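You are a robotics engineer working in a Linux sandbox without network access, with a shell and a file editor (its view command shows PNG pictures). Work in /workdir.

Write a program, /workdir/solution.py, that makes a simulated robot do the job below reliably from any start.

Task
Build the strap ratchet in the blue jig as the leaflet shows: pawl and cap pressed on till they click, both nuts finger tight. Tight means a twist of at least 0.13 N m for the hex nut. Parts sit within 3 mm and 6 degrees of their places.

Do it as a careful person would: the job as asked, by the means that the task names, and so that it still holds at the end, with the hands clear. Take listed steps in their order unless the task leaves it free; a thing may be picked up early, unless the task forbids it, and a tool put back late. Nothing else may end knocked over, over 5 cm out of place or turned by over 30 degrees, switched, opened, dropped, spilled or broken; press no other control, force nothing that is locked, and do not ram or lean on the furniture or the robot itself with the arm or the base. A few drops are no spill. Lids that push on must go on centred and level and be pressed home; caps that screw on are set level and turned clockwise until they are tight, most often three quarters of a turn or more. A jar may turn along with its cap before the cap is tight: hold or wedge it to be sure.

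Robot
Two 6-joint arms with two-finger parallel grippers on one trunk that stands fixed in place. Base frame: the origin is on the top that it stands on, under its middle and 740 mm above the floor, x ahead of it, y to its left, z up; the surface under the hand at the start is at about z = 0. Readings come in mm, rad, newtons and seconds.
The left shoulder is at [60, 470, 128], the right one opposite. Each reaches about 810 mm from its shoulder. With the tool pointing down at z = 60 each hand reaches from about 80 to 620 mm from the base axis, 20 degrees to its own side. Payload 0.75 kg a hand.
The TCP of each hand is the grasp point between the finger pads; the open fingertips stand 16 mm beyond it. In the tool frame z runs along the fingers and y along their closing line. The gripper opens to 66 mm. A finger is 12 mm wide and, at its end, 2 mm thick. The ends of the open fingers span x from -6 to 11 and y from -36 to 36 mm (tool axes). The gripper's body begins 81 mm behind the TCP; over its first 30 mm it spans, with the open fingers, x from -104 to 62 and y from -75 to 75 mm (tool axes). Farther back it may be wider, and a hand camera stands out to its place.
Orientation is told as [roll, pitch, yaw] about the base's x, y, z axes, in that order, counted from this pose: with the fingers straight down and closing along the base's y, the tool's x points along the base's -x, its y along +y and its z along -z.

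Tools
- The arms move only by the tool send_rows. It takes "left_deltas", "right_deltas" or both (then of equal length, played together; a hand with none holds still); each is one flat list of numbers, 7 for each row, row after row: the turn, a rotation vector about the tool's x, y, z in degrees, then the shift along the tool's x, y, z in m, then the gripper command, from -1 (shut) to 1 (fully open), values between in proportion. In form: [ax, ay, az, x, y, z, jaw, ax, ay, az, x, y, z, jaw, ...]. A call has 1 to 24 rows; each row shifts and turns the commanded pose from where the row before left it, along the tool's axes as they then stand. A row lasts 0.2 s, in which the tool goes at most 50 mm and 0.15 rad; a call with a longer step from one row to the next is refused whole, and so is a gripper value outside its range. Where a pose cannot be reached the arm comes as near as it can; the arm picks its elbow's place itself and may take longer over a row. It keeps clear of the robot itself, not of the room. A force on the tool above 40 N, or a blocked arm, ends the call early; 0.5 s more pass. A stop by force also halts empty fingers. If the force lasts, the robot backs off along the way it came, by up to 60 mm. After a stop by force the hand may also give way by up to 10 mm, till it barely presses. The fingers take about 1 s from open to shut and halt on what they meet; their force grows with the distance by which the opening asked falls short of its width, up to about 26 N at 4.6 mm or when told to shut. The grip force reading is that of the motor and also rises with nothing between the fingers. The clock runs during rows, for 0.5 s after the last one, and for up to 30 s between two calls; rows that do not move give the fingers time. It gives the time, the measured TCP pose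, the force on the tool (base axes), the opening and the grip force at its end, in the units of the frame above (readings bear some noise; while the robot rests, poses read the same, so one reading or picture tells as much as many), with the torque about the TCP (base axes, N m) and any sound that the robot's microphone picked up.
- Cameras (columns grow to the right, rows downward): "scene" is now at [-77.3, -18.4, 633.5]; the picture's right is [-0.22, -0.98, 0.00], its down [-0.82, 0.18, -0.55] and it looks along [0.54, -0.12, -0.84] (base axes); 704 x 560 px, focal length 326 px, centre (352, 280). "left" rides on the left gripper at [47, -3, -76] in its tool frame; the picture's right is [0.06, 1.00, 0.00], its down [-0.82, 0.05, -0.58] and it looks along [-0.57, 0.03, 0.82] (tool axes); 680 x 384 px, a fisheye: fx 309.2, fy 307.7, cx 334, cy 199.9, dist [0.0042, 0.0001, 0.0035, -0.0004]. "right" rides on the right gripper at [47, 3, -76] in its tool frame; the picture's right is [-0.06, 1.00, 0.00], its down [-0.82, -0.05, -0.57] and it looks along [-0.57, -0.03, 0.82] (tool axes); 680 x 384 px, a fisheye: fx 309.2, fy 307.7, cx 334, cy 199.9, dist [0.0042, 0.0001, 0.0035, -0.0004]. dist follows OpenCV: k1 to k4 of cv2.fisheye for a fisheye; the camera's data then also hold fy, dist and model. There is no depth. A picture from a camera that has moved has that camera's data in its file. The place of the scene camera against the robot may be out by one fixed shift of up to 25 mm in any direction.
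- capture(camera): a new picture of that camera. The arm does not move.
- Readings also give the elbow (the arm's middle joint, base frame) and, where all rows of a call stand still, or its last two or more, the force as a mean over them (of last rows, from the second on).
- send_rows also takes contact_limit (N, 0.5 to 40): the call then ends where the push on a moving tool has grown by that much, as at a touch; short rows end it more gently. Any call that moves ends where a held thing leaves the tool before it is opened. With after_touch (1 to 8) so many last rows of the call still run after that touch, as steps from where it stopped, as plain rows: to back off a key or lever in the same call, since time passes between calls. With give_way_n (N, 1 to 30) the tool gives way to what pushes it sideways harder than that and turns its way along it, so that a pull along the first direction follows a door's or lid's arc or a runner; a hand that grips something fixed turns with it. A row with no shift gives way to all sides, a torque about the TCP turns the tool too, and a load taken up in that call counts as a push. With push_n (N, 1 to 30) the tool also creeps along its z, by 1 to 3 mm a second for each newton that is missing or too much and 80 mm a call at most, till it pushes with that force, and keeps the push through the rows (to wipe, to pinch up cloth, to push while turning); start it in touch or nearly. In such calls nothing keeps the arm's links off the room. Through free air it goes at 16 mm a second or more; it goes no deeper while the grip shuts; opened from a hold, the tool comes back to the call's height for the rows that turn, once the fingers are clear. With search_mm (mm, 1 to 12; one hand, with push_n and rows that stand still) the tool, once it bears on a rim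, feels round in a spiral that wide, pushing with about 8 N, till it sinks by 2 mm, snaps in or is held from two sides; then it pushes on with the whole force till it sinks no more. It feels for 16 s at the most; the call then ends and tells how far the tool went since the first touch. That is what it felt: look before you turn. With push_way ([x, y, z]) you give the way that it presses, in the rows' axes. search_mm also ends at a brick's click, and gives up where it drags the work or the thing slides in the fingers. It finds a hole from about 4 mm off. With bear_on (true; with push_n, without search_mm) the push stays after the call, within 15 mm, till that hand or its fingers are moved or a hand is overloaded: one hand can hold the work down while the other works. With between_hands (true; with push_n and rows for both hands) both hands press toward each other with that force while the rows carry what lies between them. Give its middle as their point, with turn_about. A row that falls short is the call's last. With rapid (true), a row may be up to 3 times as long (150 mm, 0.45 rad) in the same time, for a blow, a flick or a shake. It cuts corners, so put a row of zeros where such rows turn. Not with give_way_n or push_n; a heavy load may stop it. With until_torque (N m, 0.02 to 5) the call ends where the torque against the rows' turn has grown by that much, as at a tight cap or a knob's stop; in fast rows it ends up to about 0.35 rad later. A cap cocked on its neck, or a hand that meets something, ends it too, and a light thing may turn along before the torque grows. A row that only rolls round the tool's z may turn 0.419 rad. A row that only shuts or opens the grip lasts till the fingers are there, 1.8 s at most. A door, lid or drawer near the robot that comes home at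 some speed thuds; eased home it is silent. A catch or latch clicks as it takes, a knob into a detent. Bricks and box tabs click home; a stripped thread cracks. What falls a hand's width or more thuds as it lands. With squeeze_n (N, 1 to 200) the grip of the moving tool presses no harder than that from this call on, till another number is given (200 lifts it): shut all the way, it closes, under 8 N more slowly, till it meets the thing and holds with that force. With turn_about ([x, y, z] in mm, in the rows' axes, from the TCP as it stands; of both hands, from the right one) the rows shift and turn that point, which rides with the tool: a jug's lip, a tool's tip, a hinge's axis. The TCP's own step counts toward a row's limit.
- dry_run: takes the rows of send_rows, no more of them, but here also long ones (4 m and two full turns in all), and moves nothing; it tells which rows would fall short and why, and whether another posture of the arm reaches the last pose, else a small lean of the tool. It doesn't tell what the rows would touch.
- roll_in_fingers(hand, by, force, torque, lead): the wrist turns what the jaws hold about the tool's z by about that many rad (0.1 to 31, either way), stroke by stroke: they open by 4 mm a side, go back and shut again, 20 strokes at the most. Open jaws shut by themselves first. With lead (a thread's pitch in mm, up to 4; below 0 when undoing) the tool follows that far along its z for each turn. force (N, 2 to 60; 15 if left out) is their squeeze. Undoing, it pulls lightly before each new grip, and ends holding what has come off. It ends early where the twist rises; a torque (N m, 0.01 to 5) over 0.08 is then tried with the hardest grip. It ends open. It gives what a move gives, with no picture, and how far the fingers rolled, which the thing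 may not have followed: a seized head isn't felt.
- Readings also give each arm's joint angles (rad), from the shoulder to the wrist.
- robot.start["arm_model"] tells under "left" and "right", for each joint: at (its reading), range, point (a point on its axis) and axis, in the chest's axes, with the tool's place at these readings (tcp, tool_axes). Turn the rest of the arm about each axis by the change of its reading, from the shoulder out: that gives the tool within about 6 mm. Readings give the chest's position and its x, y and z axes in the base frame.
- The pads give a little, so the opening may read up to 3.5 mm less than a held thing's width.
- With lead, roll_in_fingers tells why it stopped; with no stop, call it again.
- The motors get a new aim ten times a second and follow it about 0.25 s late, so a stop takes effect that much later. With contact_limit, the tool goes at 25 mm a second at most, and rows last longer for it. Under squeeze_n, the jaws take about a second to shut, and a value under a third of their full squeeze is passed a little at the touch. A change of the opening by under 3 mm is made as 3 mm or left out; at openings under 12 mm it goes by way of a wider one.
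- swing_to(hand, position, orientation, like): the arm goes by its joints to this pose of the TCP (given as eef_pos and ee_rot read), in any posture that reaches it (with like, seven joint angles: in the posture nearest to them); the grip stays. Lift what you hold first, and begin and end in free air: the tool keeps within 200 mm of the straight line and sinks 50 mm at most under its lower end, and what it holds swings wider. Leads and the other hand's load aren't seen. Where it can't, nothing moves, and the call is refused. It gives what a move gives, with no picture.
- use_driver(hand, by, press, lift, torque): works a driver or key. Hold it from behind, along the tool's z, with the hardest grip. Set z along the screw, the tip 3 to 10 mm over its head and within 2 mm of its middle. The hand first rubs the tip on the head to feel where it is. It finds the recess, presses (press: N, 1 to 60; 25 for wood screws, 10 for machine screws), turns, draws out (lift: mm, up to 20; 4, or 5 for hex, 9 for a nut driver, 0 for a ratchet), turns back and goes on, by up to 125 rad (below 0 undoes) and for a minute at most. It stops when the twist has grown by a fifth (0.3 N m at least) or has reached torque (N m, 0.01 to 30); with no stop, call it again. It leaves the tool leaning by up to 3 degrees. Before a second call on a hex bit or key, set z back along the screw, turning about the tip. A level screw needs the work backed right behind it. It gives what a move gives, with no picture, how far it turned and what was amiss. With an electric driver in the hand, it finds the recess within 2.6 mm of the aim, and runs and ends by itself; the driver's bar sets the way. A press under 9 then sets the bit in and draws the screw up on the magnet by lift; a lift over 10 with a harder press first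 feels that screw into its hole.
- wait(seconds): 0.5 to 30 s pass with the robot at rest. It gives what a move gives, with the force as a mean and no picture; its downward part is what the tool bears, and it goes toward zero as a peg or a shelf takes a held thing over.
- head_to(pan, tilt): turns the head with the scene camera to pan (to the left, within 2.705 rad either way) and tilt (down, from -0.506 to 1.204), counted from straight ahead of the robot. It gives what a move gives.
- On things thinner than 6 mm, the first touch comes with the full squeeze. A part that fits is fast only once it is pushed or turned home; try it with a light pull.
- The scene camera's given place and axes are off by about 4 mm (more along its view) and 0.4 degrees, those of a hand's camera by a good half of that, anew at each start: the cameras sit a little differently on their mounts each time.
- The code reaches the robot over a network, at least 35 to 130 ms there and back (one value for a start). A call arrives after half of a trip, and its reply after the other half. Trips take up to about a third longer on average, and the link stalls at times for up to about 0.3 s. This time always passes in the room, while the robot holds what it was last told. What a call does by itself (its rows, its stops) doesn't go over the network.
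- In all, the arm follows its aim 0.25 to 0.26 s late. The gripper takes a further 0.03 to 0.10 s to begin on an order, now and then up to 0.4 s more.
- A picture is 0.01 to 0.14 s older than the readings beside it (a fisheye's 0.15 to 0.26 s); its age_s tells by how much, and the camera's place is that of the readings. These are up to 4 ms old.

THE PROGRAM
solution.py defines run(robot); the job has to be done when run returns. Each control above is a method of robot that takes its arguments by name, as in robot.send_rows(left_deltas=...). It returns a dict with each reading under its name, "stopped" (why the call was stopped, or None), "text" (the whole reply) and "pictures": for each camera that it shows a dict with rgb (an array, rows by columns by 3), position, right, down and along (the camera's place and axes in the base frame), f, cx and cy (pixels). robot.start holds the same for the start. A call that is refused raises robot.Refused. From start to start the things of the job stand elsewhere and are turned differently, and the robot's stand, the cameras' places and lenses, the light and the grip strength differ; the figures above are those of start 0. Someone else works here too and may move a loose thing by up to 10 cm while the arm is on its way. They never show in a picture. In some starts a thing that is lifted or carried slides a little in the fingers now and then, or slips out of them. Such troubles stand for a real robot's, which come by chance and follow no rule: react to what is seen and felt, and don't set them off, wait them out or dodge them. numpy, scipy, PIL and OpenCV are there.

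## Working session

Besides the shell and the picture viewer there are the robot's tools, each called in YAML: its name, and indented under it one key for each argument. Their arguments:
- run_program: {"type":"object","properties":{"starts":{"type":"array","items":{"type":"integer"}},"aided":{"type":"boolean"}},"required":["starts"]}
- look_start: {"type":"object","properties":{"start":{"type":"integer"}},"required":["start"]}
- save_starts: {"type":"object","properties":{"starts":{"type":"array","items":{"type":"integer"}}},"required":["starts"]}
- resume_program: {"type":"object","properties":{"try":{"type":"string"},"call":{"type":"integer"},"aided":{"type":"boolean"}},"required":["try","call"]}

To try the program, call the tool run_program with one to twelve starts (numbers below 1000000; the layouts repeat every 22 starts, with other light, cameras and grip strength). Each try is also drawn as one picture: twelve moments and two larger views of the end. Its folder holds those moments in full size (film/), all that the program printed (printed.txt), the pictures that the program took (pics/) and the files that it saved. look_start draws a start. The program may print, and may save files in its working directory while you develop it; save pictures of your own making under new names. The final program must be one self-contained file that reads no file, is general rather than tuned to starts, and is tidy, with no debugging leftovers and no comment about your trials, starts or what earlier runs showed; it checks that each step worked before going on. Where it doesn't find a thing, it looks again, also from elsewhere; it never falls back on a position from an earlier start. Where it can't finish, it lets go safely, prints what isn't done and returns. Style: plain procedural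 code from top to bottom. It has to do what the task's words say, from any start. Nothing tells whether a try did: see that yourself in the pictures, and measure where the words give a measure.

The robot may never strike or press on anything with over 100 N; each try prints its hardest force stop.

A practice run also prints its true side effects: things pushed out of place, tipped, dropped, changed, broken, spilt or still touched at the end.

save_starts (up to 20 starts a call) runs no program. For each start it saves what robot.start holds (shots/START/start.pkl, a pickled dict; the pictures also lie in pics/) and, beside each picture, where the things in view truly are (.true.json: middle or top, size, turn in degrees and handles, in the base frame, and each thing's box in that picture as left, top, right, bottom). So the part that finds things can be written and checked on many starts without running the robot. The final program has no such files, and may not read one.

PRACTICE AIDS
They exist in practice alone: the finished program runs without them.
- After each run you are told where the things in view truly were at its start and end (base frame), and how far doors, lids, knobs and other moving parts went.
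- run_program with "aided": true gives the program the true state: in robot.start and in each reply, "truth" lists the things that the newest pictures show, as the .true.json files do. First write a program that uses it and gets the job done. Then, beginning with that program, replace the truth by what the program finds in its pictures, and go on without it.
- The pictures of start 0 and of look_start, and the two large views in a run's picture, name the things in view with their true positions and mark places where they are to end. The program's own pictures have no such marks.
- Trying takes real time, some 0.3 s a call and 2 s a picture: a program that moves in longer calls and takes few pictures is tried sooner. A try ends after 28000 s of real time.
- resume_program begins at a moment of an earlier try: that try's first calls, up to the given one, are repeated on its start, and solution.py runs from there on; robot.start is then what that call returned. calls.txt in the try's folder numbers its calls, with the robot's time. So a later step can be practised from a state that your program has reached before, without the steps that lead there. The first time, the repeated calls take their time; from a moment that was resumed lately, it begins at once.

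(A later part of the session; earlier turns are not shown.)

View /tmp/m.png

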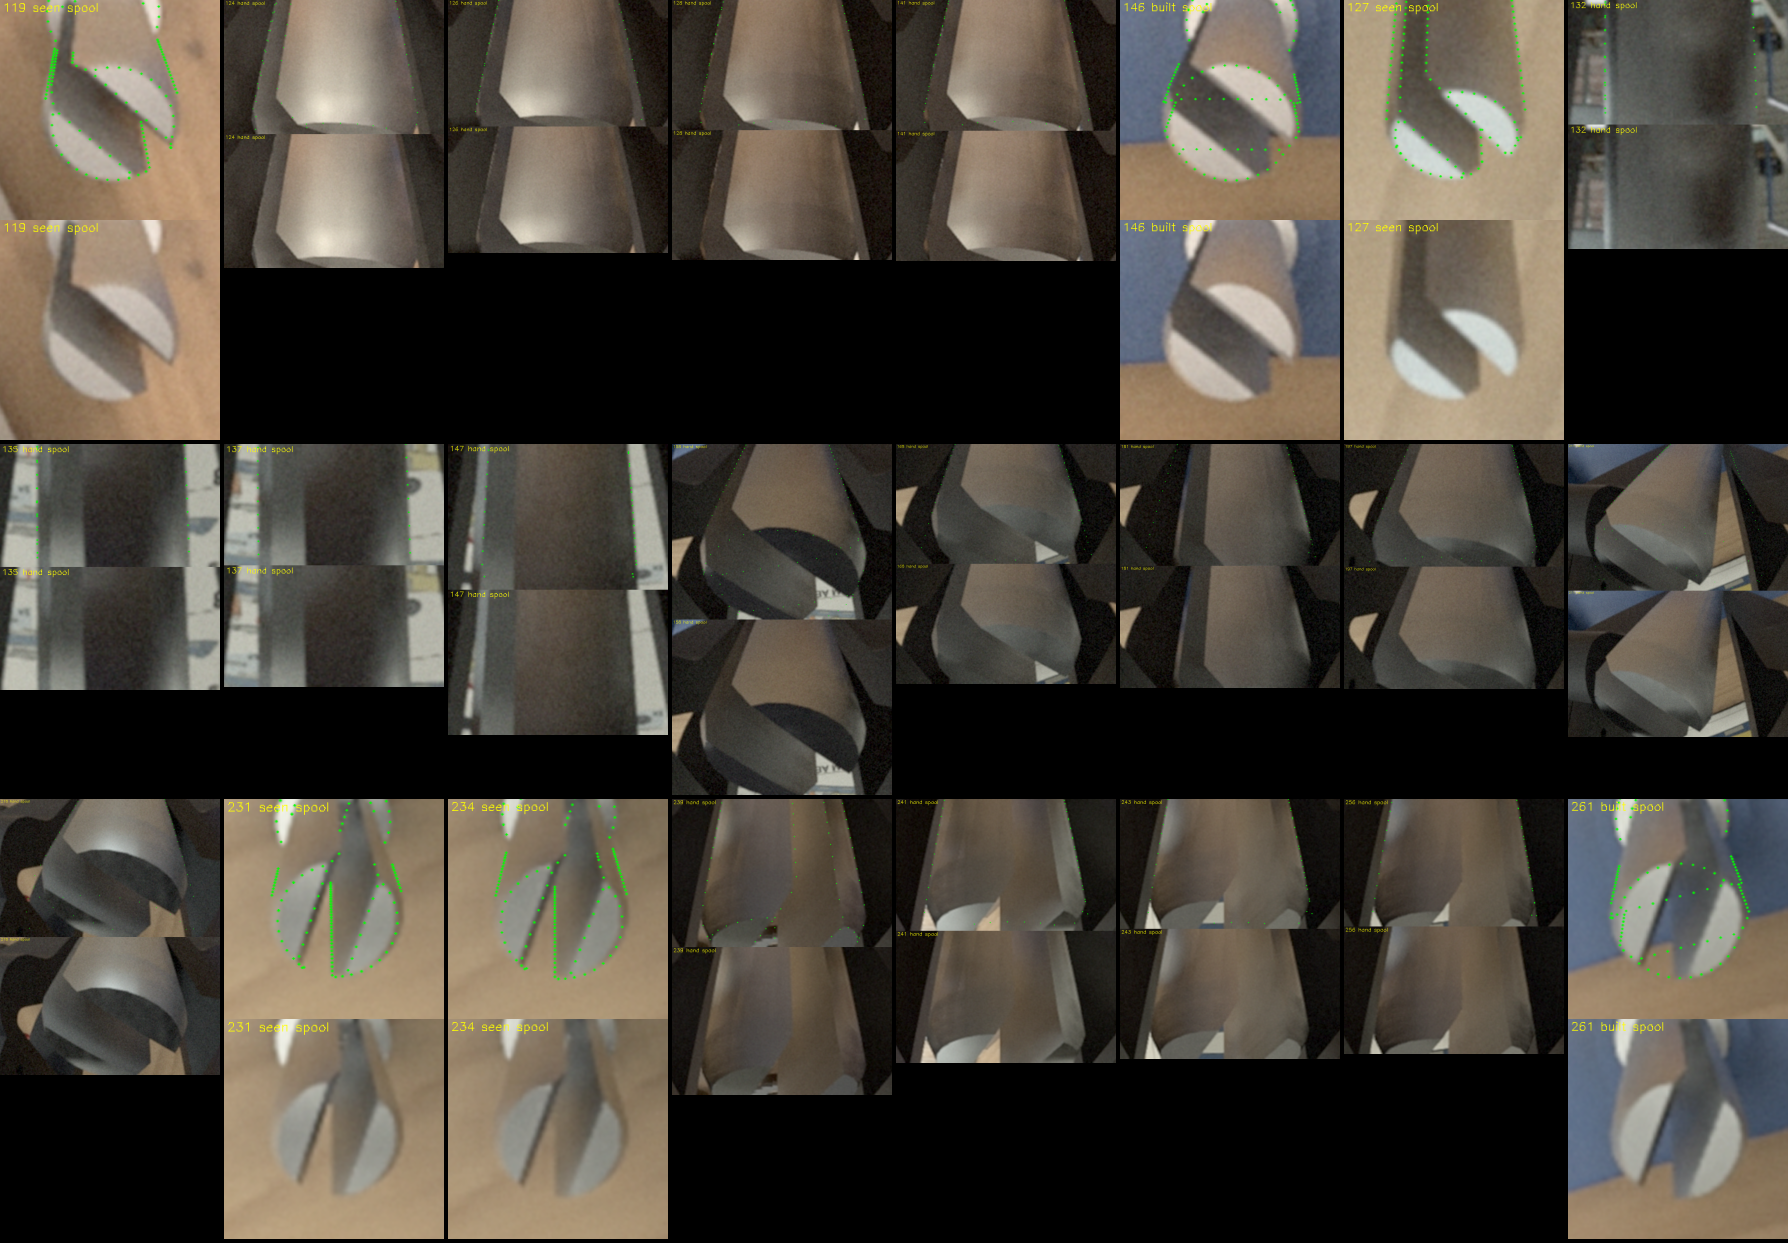

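```bash
cd /workdir && ls && wc -l src/*.py
```

```text
dev
last.sh
lg.sh
mk.sh
pics
runs
shots
solution.py
src
src_040
start0
trials
  335 src/a_geom.py
  124 src/b_parts.py
  278 src/c_arm.py
  194 src/d_look.py
  294 src/e_find.py
  151 src/f_plan.py
  195 src/g_hand.py
  345 src/h_steps.py
   23 src/i_run.py
   73 src/z_dev.py
 2012 total
```

```bash
cd /workdir && cat src/a_geom.py src/b_parts.py
```

```text
import time
from itertools import product
from types import SimpleNamespace

import cv2
import numpy as np
from scipy.optimize import least_squares
from scipy.spatial import ConvexHull
from scipy.spatial.transform import Rotation

# Lengths are in mm and angles in rad. A pose is a 4 x 4 matrix.

X, Y, Z = np.eye(3)
ANY_TURN = np.arange(24) * np.pi / 12
HALF_TURNS = (0, np.pi)


# ---------------------------------------------------------------- poses

def pose(position=(0, 0, 0), turn=(0, 0, 0)):
    """The pose with this position and this rotation (vector or matrix)."""
    T = np.eye(4)
    turn = np.asarray(turn, float)
    T[:3, :3] = turn if turn.ndim == 2 else cv2.Rodrigues(turn)[0]
    T[:3, 3] = position
    return T


def inv(T):
    return pose(-T[:3, :3].T @ T[:3, 3], T[:3, :3].T)


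def apply(T, points):
    return np.asarray(points, float) @ T[:3, :3].T + T[:3, 3]


def turn_of(T):
    return Rotation.from_matrix(T[:3, :3]).as_rotvec()


def six(T):
    """Shift and rotation vector of a pose."""
    return np.r_[T[:3, 3], turn_of(T)]


def yaw_of(T):
    return np.arctan2(T[1, 0] - T[0, 1], T[0, 0] + T[1, 1])


def wrap(angle, period=2 * np.pi):
    return (angle + period / 2) % period - period / 2


def size(v):
    return np.linalg.norm(v, axis=-1)


def unit(v):
    return v / (size(v)[..., None] + 1e-12)


def moved(T, shift):
    return pose(shift) @ T


def about(point, turn):
    """The motion that turns things round this point."""
    return pose(point, turn) @ pose(-point)


def flat(x, y, z, yaw):
    """A level pose."""
    return pose((x, y, z), yaw * Z)


def levelled(T):
    return flat(*T[:3, 3], yaw_of(T))


def tilt_of(T):
    return np.arccos(np.clip(T[2, 2], -1, 1))


def spread(shift, turn):
    """A covariance from the standard deviations of a shift and of a turn."""
    return np.diag(np.r_[shift * np.ones(3), turn * np.ones(3)] ** 2)


def restate(covariance, T):
    """A covariance in the axes of a frame that stands at T, told in the axes in which T is given."""
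    R = T[:3, :3]
    carry = np.block([[R, np.cross(T[:3, 3], R.T).T], [np.zeros((3, 3)), R]])
    return carry @ covariance @ carry.T


# ---------------------------------------------------------------- shapes

def circle(r, x=0.0, y=0.0, n=32):
    a = np.arange(n) * 2 * np.pi / n
    return np.c_[x + r * np.cos(a), y + r * np.sin(a)]


def box(x0, x1, y0, y1):
    return np.array([[x0, y0], [x1, y0], [x1, y1], [x0, y1]], float)


def link(r0, r1, length):
    """The outline round two circles on the x axis."""
    a = np.arccos((r0 - r1) / length)
    big, small = np.linspace(a, 2 * np.pi - a, 21), np.linspace(-a, a, 17)
    return np.r_[np.c_[r0 * np.cos(big), r0 * np.sin(big)],
                 np.c_[length + r1 * np.cos(small), r1 * np.sin(small)]]


def segment(r, gap, side):
    """What is left of a disc on one side of a slot along x."""
    a = np.arcsin(gap / 2 / r)
    a = np.linspace(a, np.pi - a, 13)
    return side * np.c_[r * np.cos(a), r * np.sin(a)]


def level(outline, z):
    return np.c_[outline, np.full(len(outline), float(z))]


def hull(points, shrink=0.2):
    """The bounding planes of the convex hull, drawn in a little."""
    planes = np.unique(ConvexHull(points).equations.round(4), axis=0)
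    planes[:, -1] += shrink
    return planes


def line(a, b, faces=(0, 0, 0, 0, 0, 0)):
    """Samples of an edge: point, step along it and, where it shows only as an outline, its two faces' normals."""
    n = max(1, int(size(b - a) / 2 + 0.37))
    points = a + (np.arange(n)[:, None] + 0.5) / n * (b - a)
    return np.c_[points, np.tile(np.r_[(b - a) / n, faces], (n, 1))]


def loop(points):
    return np.vstack([line(a, b) for a, b in zip(points, np.roll(points, -1, 0))])


def prism(outline, z0, z1, holes=(), top=None, ends=(0, 1)):
    """An upright solid. top: its upper outline, where that differs; ends: which of its rims show as edges."""
    rims = level(outline, z0), level(outline if top is None else top, z1)
    edges = [loop(rims[i]) for i in ends]
    normals = unit(np.cross(np.roll(rims[0], -1, 0) - rims[0], rims[1] - rims[0]))
    for a, b, m, n in zip(*rims, normals, np.roll(normals, 1, 0)):
        edges.append(line(a, b, np.r_[m, n] * (m @ n > 0.85)))
    edges += [loop(level(hole, (z0, z1)[i])) for hole in holes for i in ends]
    corners = np.vstack(rims)
    holes = [np.insert(hull(hole, -0.2), 2, 0, axis=1) for hole in holes]
    return dict(corners=corners, planes=hull(corners), holes=holes, edges=np.vstack(edges))


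def block(corners):
    """A convex solid that only hides what lies behind it."""
    corners = np.array(corners, float)
    return dict(corners=corners, planes=hull(corners), holes=[], edges=np.zeros((0, 12)))


def rod(r, z0, z1, x=0.0, y=0.0, chamfer=0.0):
    """The solids of a round pin with a chamfered tip."""
    if not chamfer:
        return [prism(circle(r, x, y), z0, z1)]
    return [prism(circle(r, x, y), z0, z1 - chamfer),
            prism(circle(r, x, y), z1 - chamfer, z1, top=circle(r - chamfer, x, y), ends=(1,))]


def shape(solids, marks=()):
    """A part: its solids, and its edges together with those of flat marks on it."""
    corners = np.vstack([solid["corners"] for solid in solids])
    return dict(solids=solids, edges=np.vstack([solid["edges"] for solid in solids] + [loop(m) for m in marks]),
                corners=corners, middle=(corners.min(0) + corners.max(0)) / 2)


def joined(things):
    """One shape from several things, pairs of shape and pose."""
    solids, edges = [], []
    for part, T in things:
        solids += [dict(solid, corners=apply(T, solid["corners"]), planes=solid["planes"] @ inv(T),
                        holes=[hole @ inv(T) for hole in solid["holes"]]) for solid in part["solids"]]
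        ways = part["edges"][:, 3:].reshape(-1, 3, 3) @ T[:3, :3].T
        edges.append(np.c_[apply(T, part["edges"][:, :3]), ways.reshape(-1, 9)])
    return dict(solids=solids, edges=np.vstack(edges), corners=np.vstack([solid["corners"] for solid in solids]))


def hidden(points, eye, things):
    """Which of the points the things, pairs of shape and pose, hide from the eye."""
    result = np.zeros(len(points), bool)
    for part, T in things:
        start = apply(inv(T), eye)
        rays = apply(inv(T), points) - start
        ways = unit(rays)
        for solid in part["solids"]:
            middle = (solid["corners"].min(0) + solid["corners"].max(0)) / 2
            near = size(np.cross(ways, middle - start)) < size(solid["corners"] - middle).max()
            near = np.flatnonzero(near & ~result)
            if not len(near):
                continue
            planes = solid["planes"]
            rate = rays[near] @ planes[:, :3].T + 1e-12
            t = -(planes[:, :3] @ start + planes[:, 3]) / rate
            enter = np.where(rate < 0, t, 0).max(1).clip(0)
            leave = np.where(rate > 0, t, 1).min(1).clip(None, 1)
            hit = enter < leave
            for hole in solid["holes"]:
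                a, b = (((start + k[:, None] * rays[near]) @ hole[:, :3].T + hole[:, 3]).max(1) < 0
                        for k in (enter, leave))
                hit &= ~(a & b)
            result[near[hit]] = True
    return result


# ---------------------------------------------------------------- pictures

# What has been worked out from the picture that was used last.
latest = {}


def camera_pose(picture):
    axes = np.array([picture["right"], picture["down"], picture["along"]], float).T
    return pose(picture["position"], Rotation.from_matrix(axes).as_matrix())


def pixels(picture, points):
    """Where points, given in the camera's axes, lie in the picture."""
    if picture.get("model") == "fisheye":
        r = np.hypot(points[..., 0], points[..., 1]) + 1e-9
        a, k = np.arctan2(r, points[..., 2]), picture["dist"]
        scale = a * (1 + a * a * (k[0] + a * a * (k[1] + a * a * (k[2] + a * a * k[3])))) / r
    else:
        scale = 1 / np.maximum(points[..., 2], 1e-3)
    focal = [picture["f"], picture.get("fy", picture["f"])]
    return points[..., :2] * scale[..., None] * focal + [picture["cx"], picture["cy"]]


def sample(image, uv):
    """The image's values at these places; nothing outside it."""
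    places = uv.reshape(-1, 2).astype(np.float32)
    count = len(places)
    places = np.r_[places, np.zeros((-count % 1024 or 1024, 2), np.float32)].reshape(-1, 1024, 2)
    values = cv2.remap(image, places, None, cv2.INTER_LINEAR)
    return values.reshape(-1, *image.shape[2:])[:count].reshape(uv.shape[:-1] + image.shape[2:])


def in_picture(picture, uv, margin=4):
    height, width = picture["rgb"].shape[:2]
    inside = (uv > margin).all(-1) & (uv[..., 0] < width - 1 - margin) & (uv[..., 1] < height - 1 - margin)
    if picture.get("model") == "fisheye":
        inside &= size(uv - [picture["cx"], picture["cy"]]) < 322
    return inside


def tones_of(picture):
    """The picture's brightness and colour as three planes, scaled by its overall brightness."""
    if latest.get("rgb") is not picture["rgb"]:
        rgb = cv2.GaussianBlur(picture["rgb"].astype(np.float32), (0, 0), 0.5)
        red, green, blue = np.moveaxis(rgb / (np.median(rgb) + 10), -1, 0)
        tones = np.dstack([(red + green + blue) / 3, 1.2 * (red - green), 1.2 * (green - blue)])
        latest.clear()
        latest.update(rgb=picture["rgb"], tones=tones.astype(np.float32))
    return latest["tones"]


def visible_edges(picture, part, T, others):
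    """Points and tangents, in the part's axes, of the edges that show when it stands at T before the camera."""
    edges = part["edges"]
    sight = apply(inv(T), np.zeros(3)) - edges[:, :3]
    edges = edges[(sight * edges[:, 6:9]).sum(1) * (sight * edges[:, 9:12]).sum(1) <= 0]
    points = apply(T, edges[:, :3])
    keep = in_picture(picture, pixels(picture, points)) & (points[:, 2] > 10)
    keep &= size(np.cross(unit(points), unit(edges[:, 3:6]) @ T[:3, :3].T)) > 0.25
    edges, points = edges[keep], points[keep]
    edges = edges[~hidden(points, np.zeros(3), [(part, T)] + list(others))]
    return edges[:, :3], edges[:, 3:6]


def project_edges(picture, T, points, tangents):
    """The edge samples' places in the picture, their normals there and their weights by length."""
    uv = pixels(picture, apply(T, points))
    along = pixels(picture, apply(T, points + 0.1 * tangents)) - uv
    return uv, unit(along)[:, ::-1] * [1, -1], np.minimum(size(along) * 10 / 3.5, 1.2)


def edge_steps(picture, uv, normals, reach, keep=3):
    """Offsets along each normal, in pixels, and strengths of the strongest changes in the picture."""
    offsets = np.arange(-reach - 1, reach + 1.01, 0.5)
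    across = uv[:, None] + offsets[:, None] * normals[:, None]
    along = (normals[:, ::-1] * [1, -1])[:, None]
    profile = sum(sample(tones_of(picture), across + k * along) for k in (-1.5, -0.5, 0.5, 1.5)) / 4
    change = size(profile[:, 3:] - profile[:, :-3])
    before, here, after = change[:, :-2], change[:, 1:-1], change[:, 2:]
    light = (profile[:, 4:-1, 0] + profile[:, 1:-4, 0]) / 2 + 0.3
    peaks = np.where((here > before) & (here >= after), here / light, 0)
    places = offsets[1:-4] + 0.75 + 0.25 * (after - before) / np.maximum(2 * here - before - after, 1e-6)
    best = np.argsort(-peaks, 1)[:, :keep]
    return np.take_along_axis(places, best, 1), np.take_along_axis(peaks, best, 1)


def edge_weight(strength):
    return np.clip((strength - 0.03) / 0.12, 0, 1) * np.clip(strength / 0.4, 0.3, 1) ** 0.5


def edge_rates(picture, T, points, normals):
    """How far each sample moves along its normal for a small shift and turn of the part in its own axes."""
    base = pixels(picture, apply(T, points))
    rates = np.stack([((pixels(picture, apply(T, points + 0.1 * axis)) - base) * normals).sum(1) / 0.1
                      for axis in (X, Y, Z)], 1)
    return np.c_[rates, np.cross(points, rates)]


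def refine(picture, part, T, others, expected, doubt, reaches=(5, 3, 2)):
    """Fits the part's edges to the picture, from T. expected, doubt: the pose known beforehand and its
    covariance in the part's axes. Returns the pose, its covariance and the share of edges that were found."""
    firm = np.linalg.inv(doubt)
    total, found = firm, 0.0
    for reach in reaches:
        points, tangents = visible_edges(picture, part, T, others)
        if len(points) < 8:
            return T, doubt, 0.0
        uv, normals, lengths = project_edges(picture, T, points, tangents)
        places, strengths = edge_steps(picture, uv, normals, reach)
        rates, weights = edge_rates(picture, T, points, normals), edge_weight(strengths)
        off, step = six(inv(expected) @ T), np.zeros(6)
        for width in np.geomspace(0.6 * reach, max(0.2 * reach, 0.5), 6):
            miss = places - (rates @ step)[:, None]
            odds = weights * np.exp(-0.5 * (miss / width) ** 2)
            odds *= odds / (odds.sum(1, keepdims=True) + 0.05) * lengths[:, None] / width ** 2 * 0.4
            total = firm + rates.T @ (odds.sum(1)[:, None] * rates)
            step += np.linalg.solve(total, rates.T @ (odds * miss).sum(1) - firm @ (off + step))
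        T = T @ pose(step[:3], step[3:])
        found = ((np.abs(miss) < 1.0) & (strengths > 0.06)).any(1) @ lengths / lengths.sum()
    return T, np.linalg.inv(total), found


# ---------------------------------------------------------------- the parts
# A part's origin is under its bore. The jig's origin is on the table under its socket, with x toward the handle end.

def jig_shape():
    solids = [prism(box(-135, 149.5, -39.7, 39.7), 0, 9.5),
              prism(circle(21), 9.5, 14.3, ends=(0,)),
              prism(circle(21), 14.3, 23.5, holes=[circle(15.35)], ends=(1,)),
              prism(box(-115.8, -84.9, -24.8, 24.8), 9.5, 32.2),
              prism(box(99.5, 129.9, -24.8, 24.8), 9.5, 24)]
    for side in (1, -1):
        solids += rod(2.8, 32.2, 39.4, -100, side * 19.2, 2) + rod(2.8, 24, 31.2, 115, side * 19.2, 2)
        solids += [prism(circle(4.8, x, side * 31), 9.5, 11.7, ends=(1,)) for x in (-125, 140)]
    return shape(solids, [level(circle(15.35), 14.3), level(box(-77.2, -26.9, -38.1, -25.8), 10.5),
                          level(box(34.8, 84.9, -38.1, -25.8), 10.5)])


def spool_shape():
    solids = [prism(circle(15.05), 0, 9.8)]
    for side in (1, -1):
        half = segment(11.1, 5, side)
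        solids += [prism(half, 9.8, 94.7, ends=(0,)), prism(half, 94.7, 98, top=segment(9.55, 8.3, side), ends=(1,))]
    return shape(solids)


def wheel_shape():
    a = np.arange(14)[:, None] * np.pi / 7 + [0, 0.022, 0.23]
    teeth = np.c_[np.cos(a.ravel()), np.sin(a.ravel())] * np.tile([24.95, 21.1, 23.45], 14)[:, None]
    return shape([prism(teeth, 0, 4, holes=[segment(11.4, 3.3, side) for side in (1, -1)])])


def stud(x, top):
    """A stud with its threaded, chamfered end."""
    return [prism(circle(5.9, x), 4, top - 17.5), prism(circle(5.8, x), top - 17.5, top - 1.6, ends=()),
            prism(circle(5.8, x), top - 1.6, top, top=circle(4.95, x), ends=(1,))]


JIG = jig_shape()
HANDLE_OUTLINE, FRAME_OUTLINE = link(20.1, 15.1, 115), link(21.05, 15.05, 100)
SHAPES = {
    "spool": spool_shape(),
    "lower handle arm": shape([prism(HANDLE_OUTLINE, 0, 4, holes=[circle(11.45)]),
                               prism(box(26.1, 61.3, -9, 9), 4, 7.4)] + stud(115, 93)),
    "wheel": wheel_shape(),
    "lower frame plate": shape([prism(FRAME_OUTLINE, 0, 4, holes=[circle(11.45)]),
                                prism(box(22, 25.8, -16.9, 16.9), 4, 57.8)] + stud(100, 76)),
    "grip": shape([prism(circle(13.9), 0, 70, holes=[circle(6.2)])]),
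    "sleeve": shape([prism(circle(9.45), 0, 54, holes=[circle(6.3)])]),
    "upper frame plate": shape([prism(FRAME_OUTLINE, 0, 4, holes=[circle(11.45), circle(6.45, 100)])]
                               + rod(3, 4, 14, 55, -4, 1.3)),
    "upper handle arm": shape([prism(HANDLE_OUTLINE, 0, 4, holes=[circle(11.45), circle(6.45, 115)])]),
    "cap": shape([prism(circle(15.35), 0, 11.1),
                  prism(circle(15.35), 11.1, 13, top=circle(6), ends=())]),
    "pawl": shape([prism(circle(8.9), 0, 12.9, holes=[circle(3.1)]),
                   prism(np.array([[0.7, -7.3], [30, -13.9], [28.2, -7.5], [5.2, 5.7]]), 0, 3.8)]),
    "nut": shape([prism(circle(11, n=6), 0, 12, holes=[circle(6)])]),
}

LEAFLET = shape([block([(x, y, z) for x in (-215, 215) for y, z in ((-108, 0), (29, 268), (97, 0))])])
BOARD = shape([prism(box(-105, 105, -125, 125), 0, 9)] + rod(15, 9, 21, -60) + rod(15, 9, 21, 40)
              + rod(4.5, 9, 27, -70, 80) + rod(4.5, 9, 27, 70, 80))
REST = shape([prism(box(-90, 90, -150, 150), 0, 8)] + [prism(box(x - 5, x + 5, -148, 148), 8, 21) for x in (-50, 51)])
POLE = shape(rod(50, 0, 22) + rod(28, 22, 700))
ARM_BASE = shape(rod(108, 0, 15) + rod(70, 15, 170))


# ---------------------------------------------------------------- the gripper, in the tool's axes

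def finger_shape(side):
    blade = [(9.6, -0.5, 16.5), (-1.8, -0.5, 16.5), (9.6, 2.5, 16.5), (-1.8, 2.5, 16.5),
             (21, 3, -45), (21, 29, -45), (-19.5, 3, -45), (-19.5, 29, -45)]
    root = [(x, y, z) for x, z in ((-19.5, -45), (21, -36), (28, -44), (28, -55), (15, -81), (-35, -81))
            for y in (4, 30)]
    return shape([block(np.array(corners) * [1, side, 1]) for corners in (blade, root)])


def fingertips_shape(opening):
    outline = np.array([(13.15, 9.75, -5), (9.08, 0, 15.8), (-1.27, 0, 15.8), (-8.5, 1.5, -10)]) + opening / 2 * Y
    edges = [line(a, b) for tip in (outline, outline * [1, -1, 1]) for a, b in zip(tip, tip[1:])]
    return dict(solids=[], edges=np.vstack(edges), corners=outline)


FINGERS = {side: finger_shape(side) for side in (1, -1)}
BODY = shape([block(list(product(x, y, z))) for x, y, z in (((-45, 62), (-75, 75), (-81, -120)),
                                                            ((-104, -45), (-35, 35), (-90, -140)),
                                                            ((34, 60), (-16, 16), (-66, -81)),
                                                            ((-40, 40), (-40, 40), (-120, -240)))])


def fingers(T, opening):
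    """The two fingers, as pairs of shape and pose, of a tool at T."""
    return [(FINGERS[side], T @ pose(side * opening / 2 * Y)) for side in (1, -1)]


def skin(part, step):
    """Points all over a shape, about `step` apart."""
    points = []
    for solid in part["solids"]:
        for a, b, c in solid["corners"][ConvexHull(solid["corners"]).simplices]:
            k = np.linspace(0, 1, int(2 * max(size(a - b), size(a - c)) / step) + 2)
            points += [a + u * (b - a) + v * (c - a) for u in k for v in k if u + v < 1.001]
    points = np.array(points)
    return points[np.unique((points / step * 1.4).round(), axis=0, return_index=True)[1]]


FINGER_SKIN, BODY_SKIN = skin(FINGERS[1], 6), skin(BODY, 16)


def gripper_points(opening):
    finger = FINGER_SKIN + opening / 2 * Y
    return np.vstack([finger, finger * [1, -1, 1], BODY_SKIN])


def clearance(points, things, enough=30.0):
    """How far the points stay from the things, pairs of shape and pose, up to `enough`."""
    for part, T in things:
        local = apply(inv(T), points)
        local = local[((local > part["corners"].min(0) - enough) & (local < part["corners"].max(0) + enough)).all(1)]
        for solid in part["solids"] if len(local) else ():
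            near = ((local > solid["corners"].min(0) - enough) & (local < solid["corners"].max(0) + enough)).all(1)
            if near.any():
                enough = min(enough, (local[near] @ solid["planes"][:, :3].T + solid["planes"][:, 3]).max(1).min())
    return enough
```

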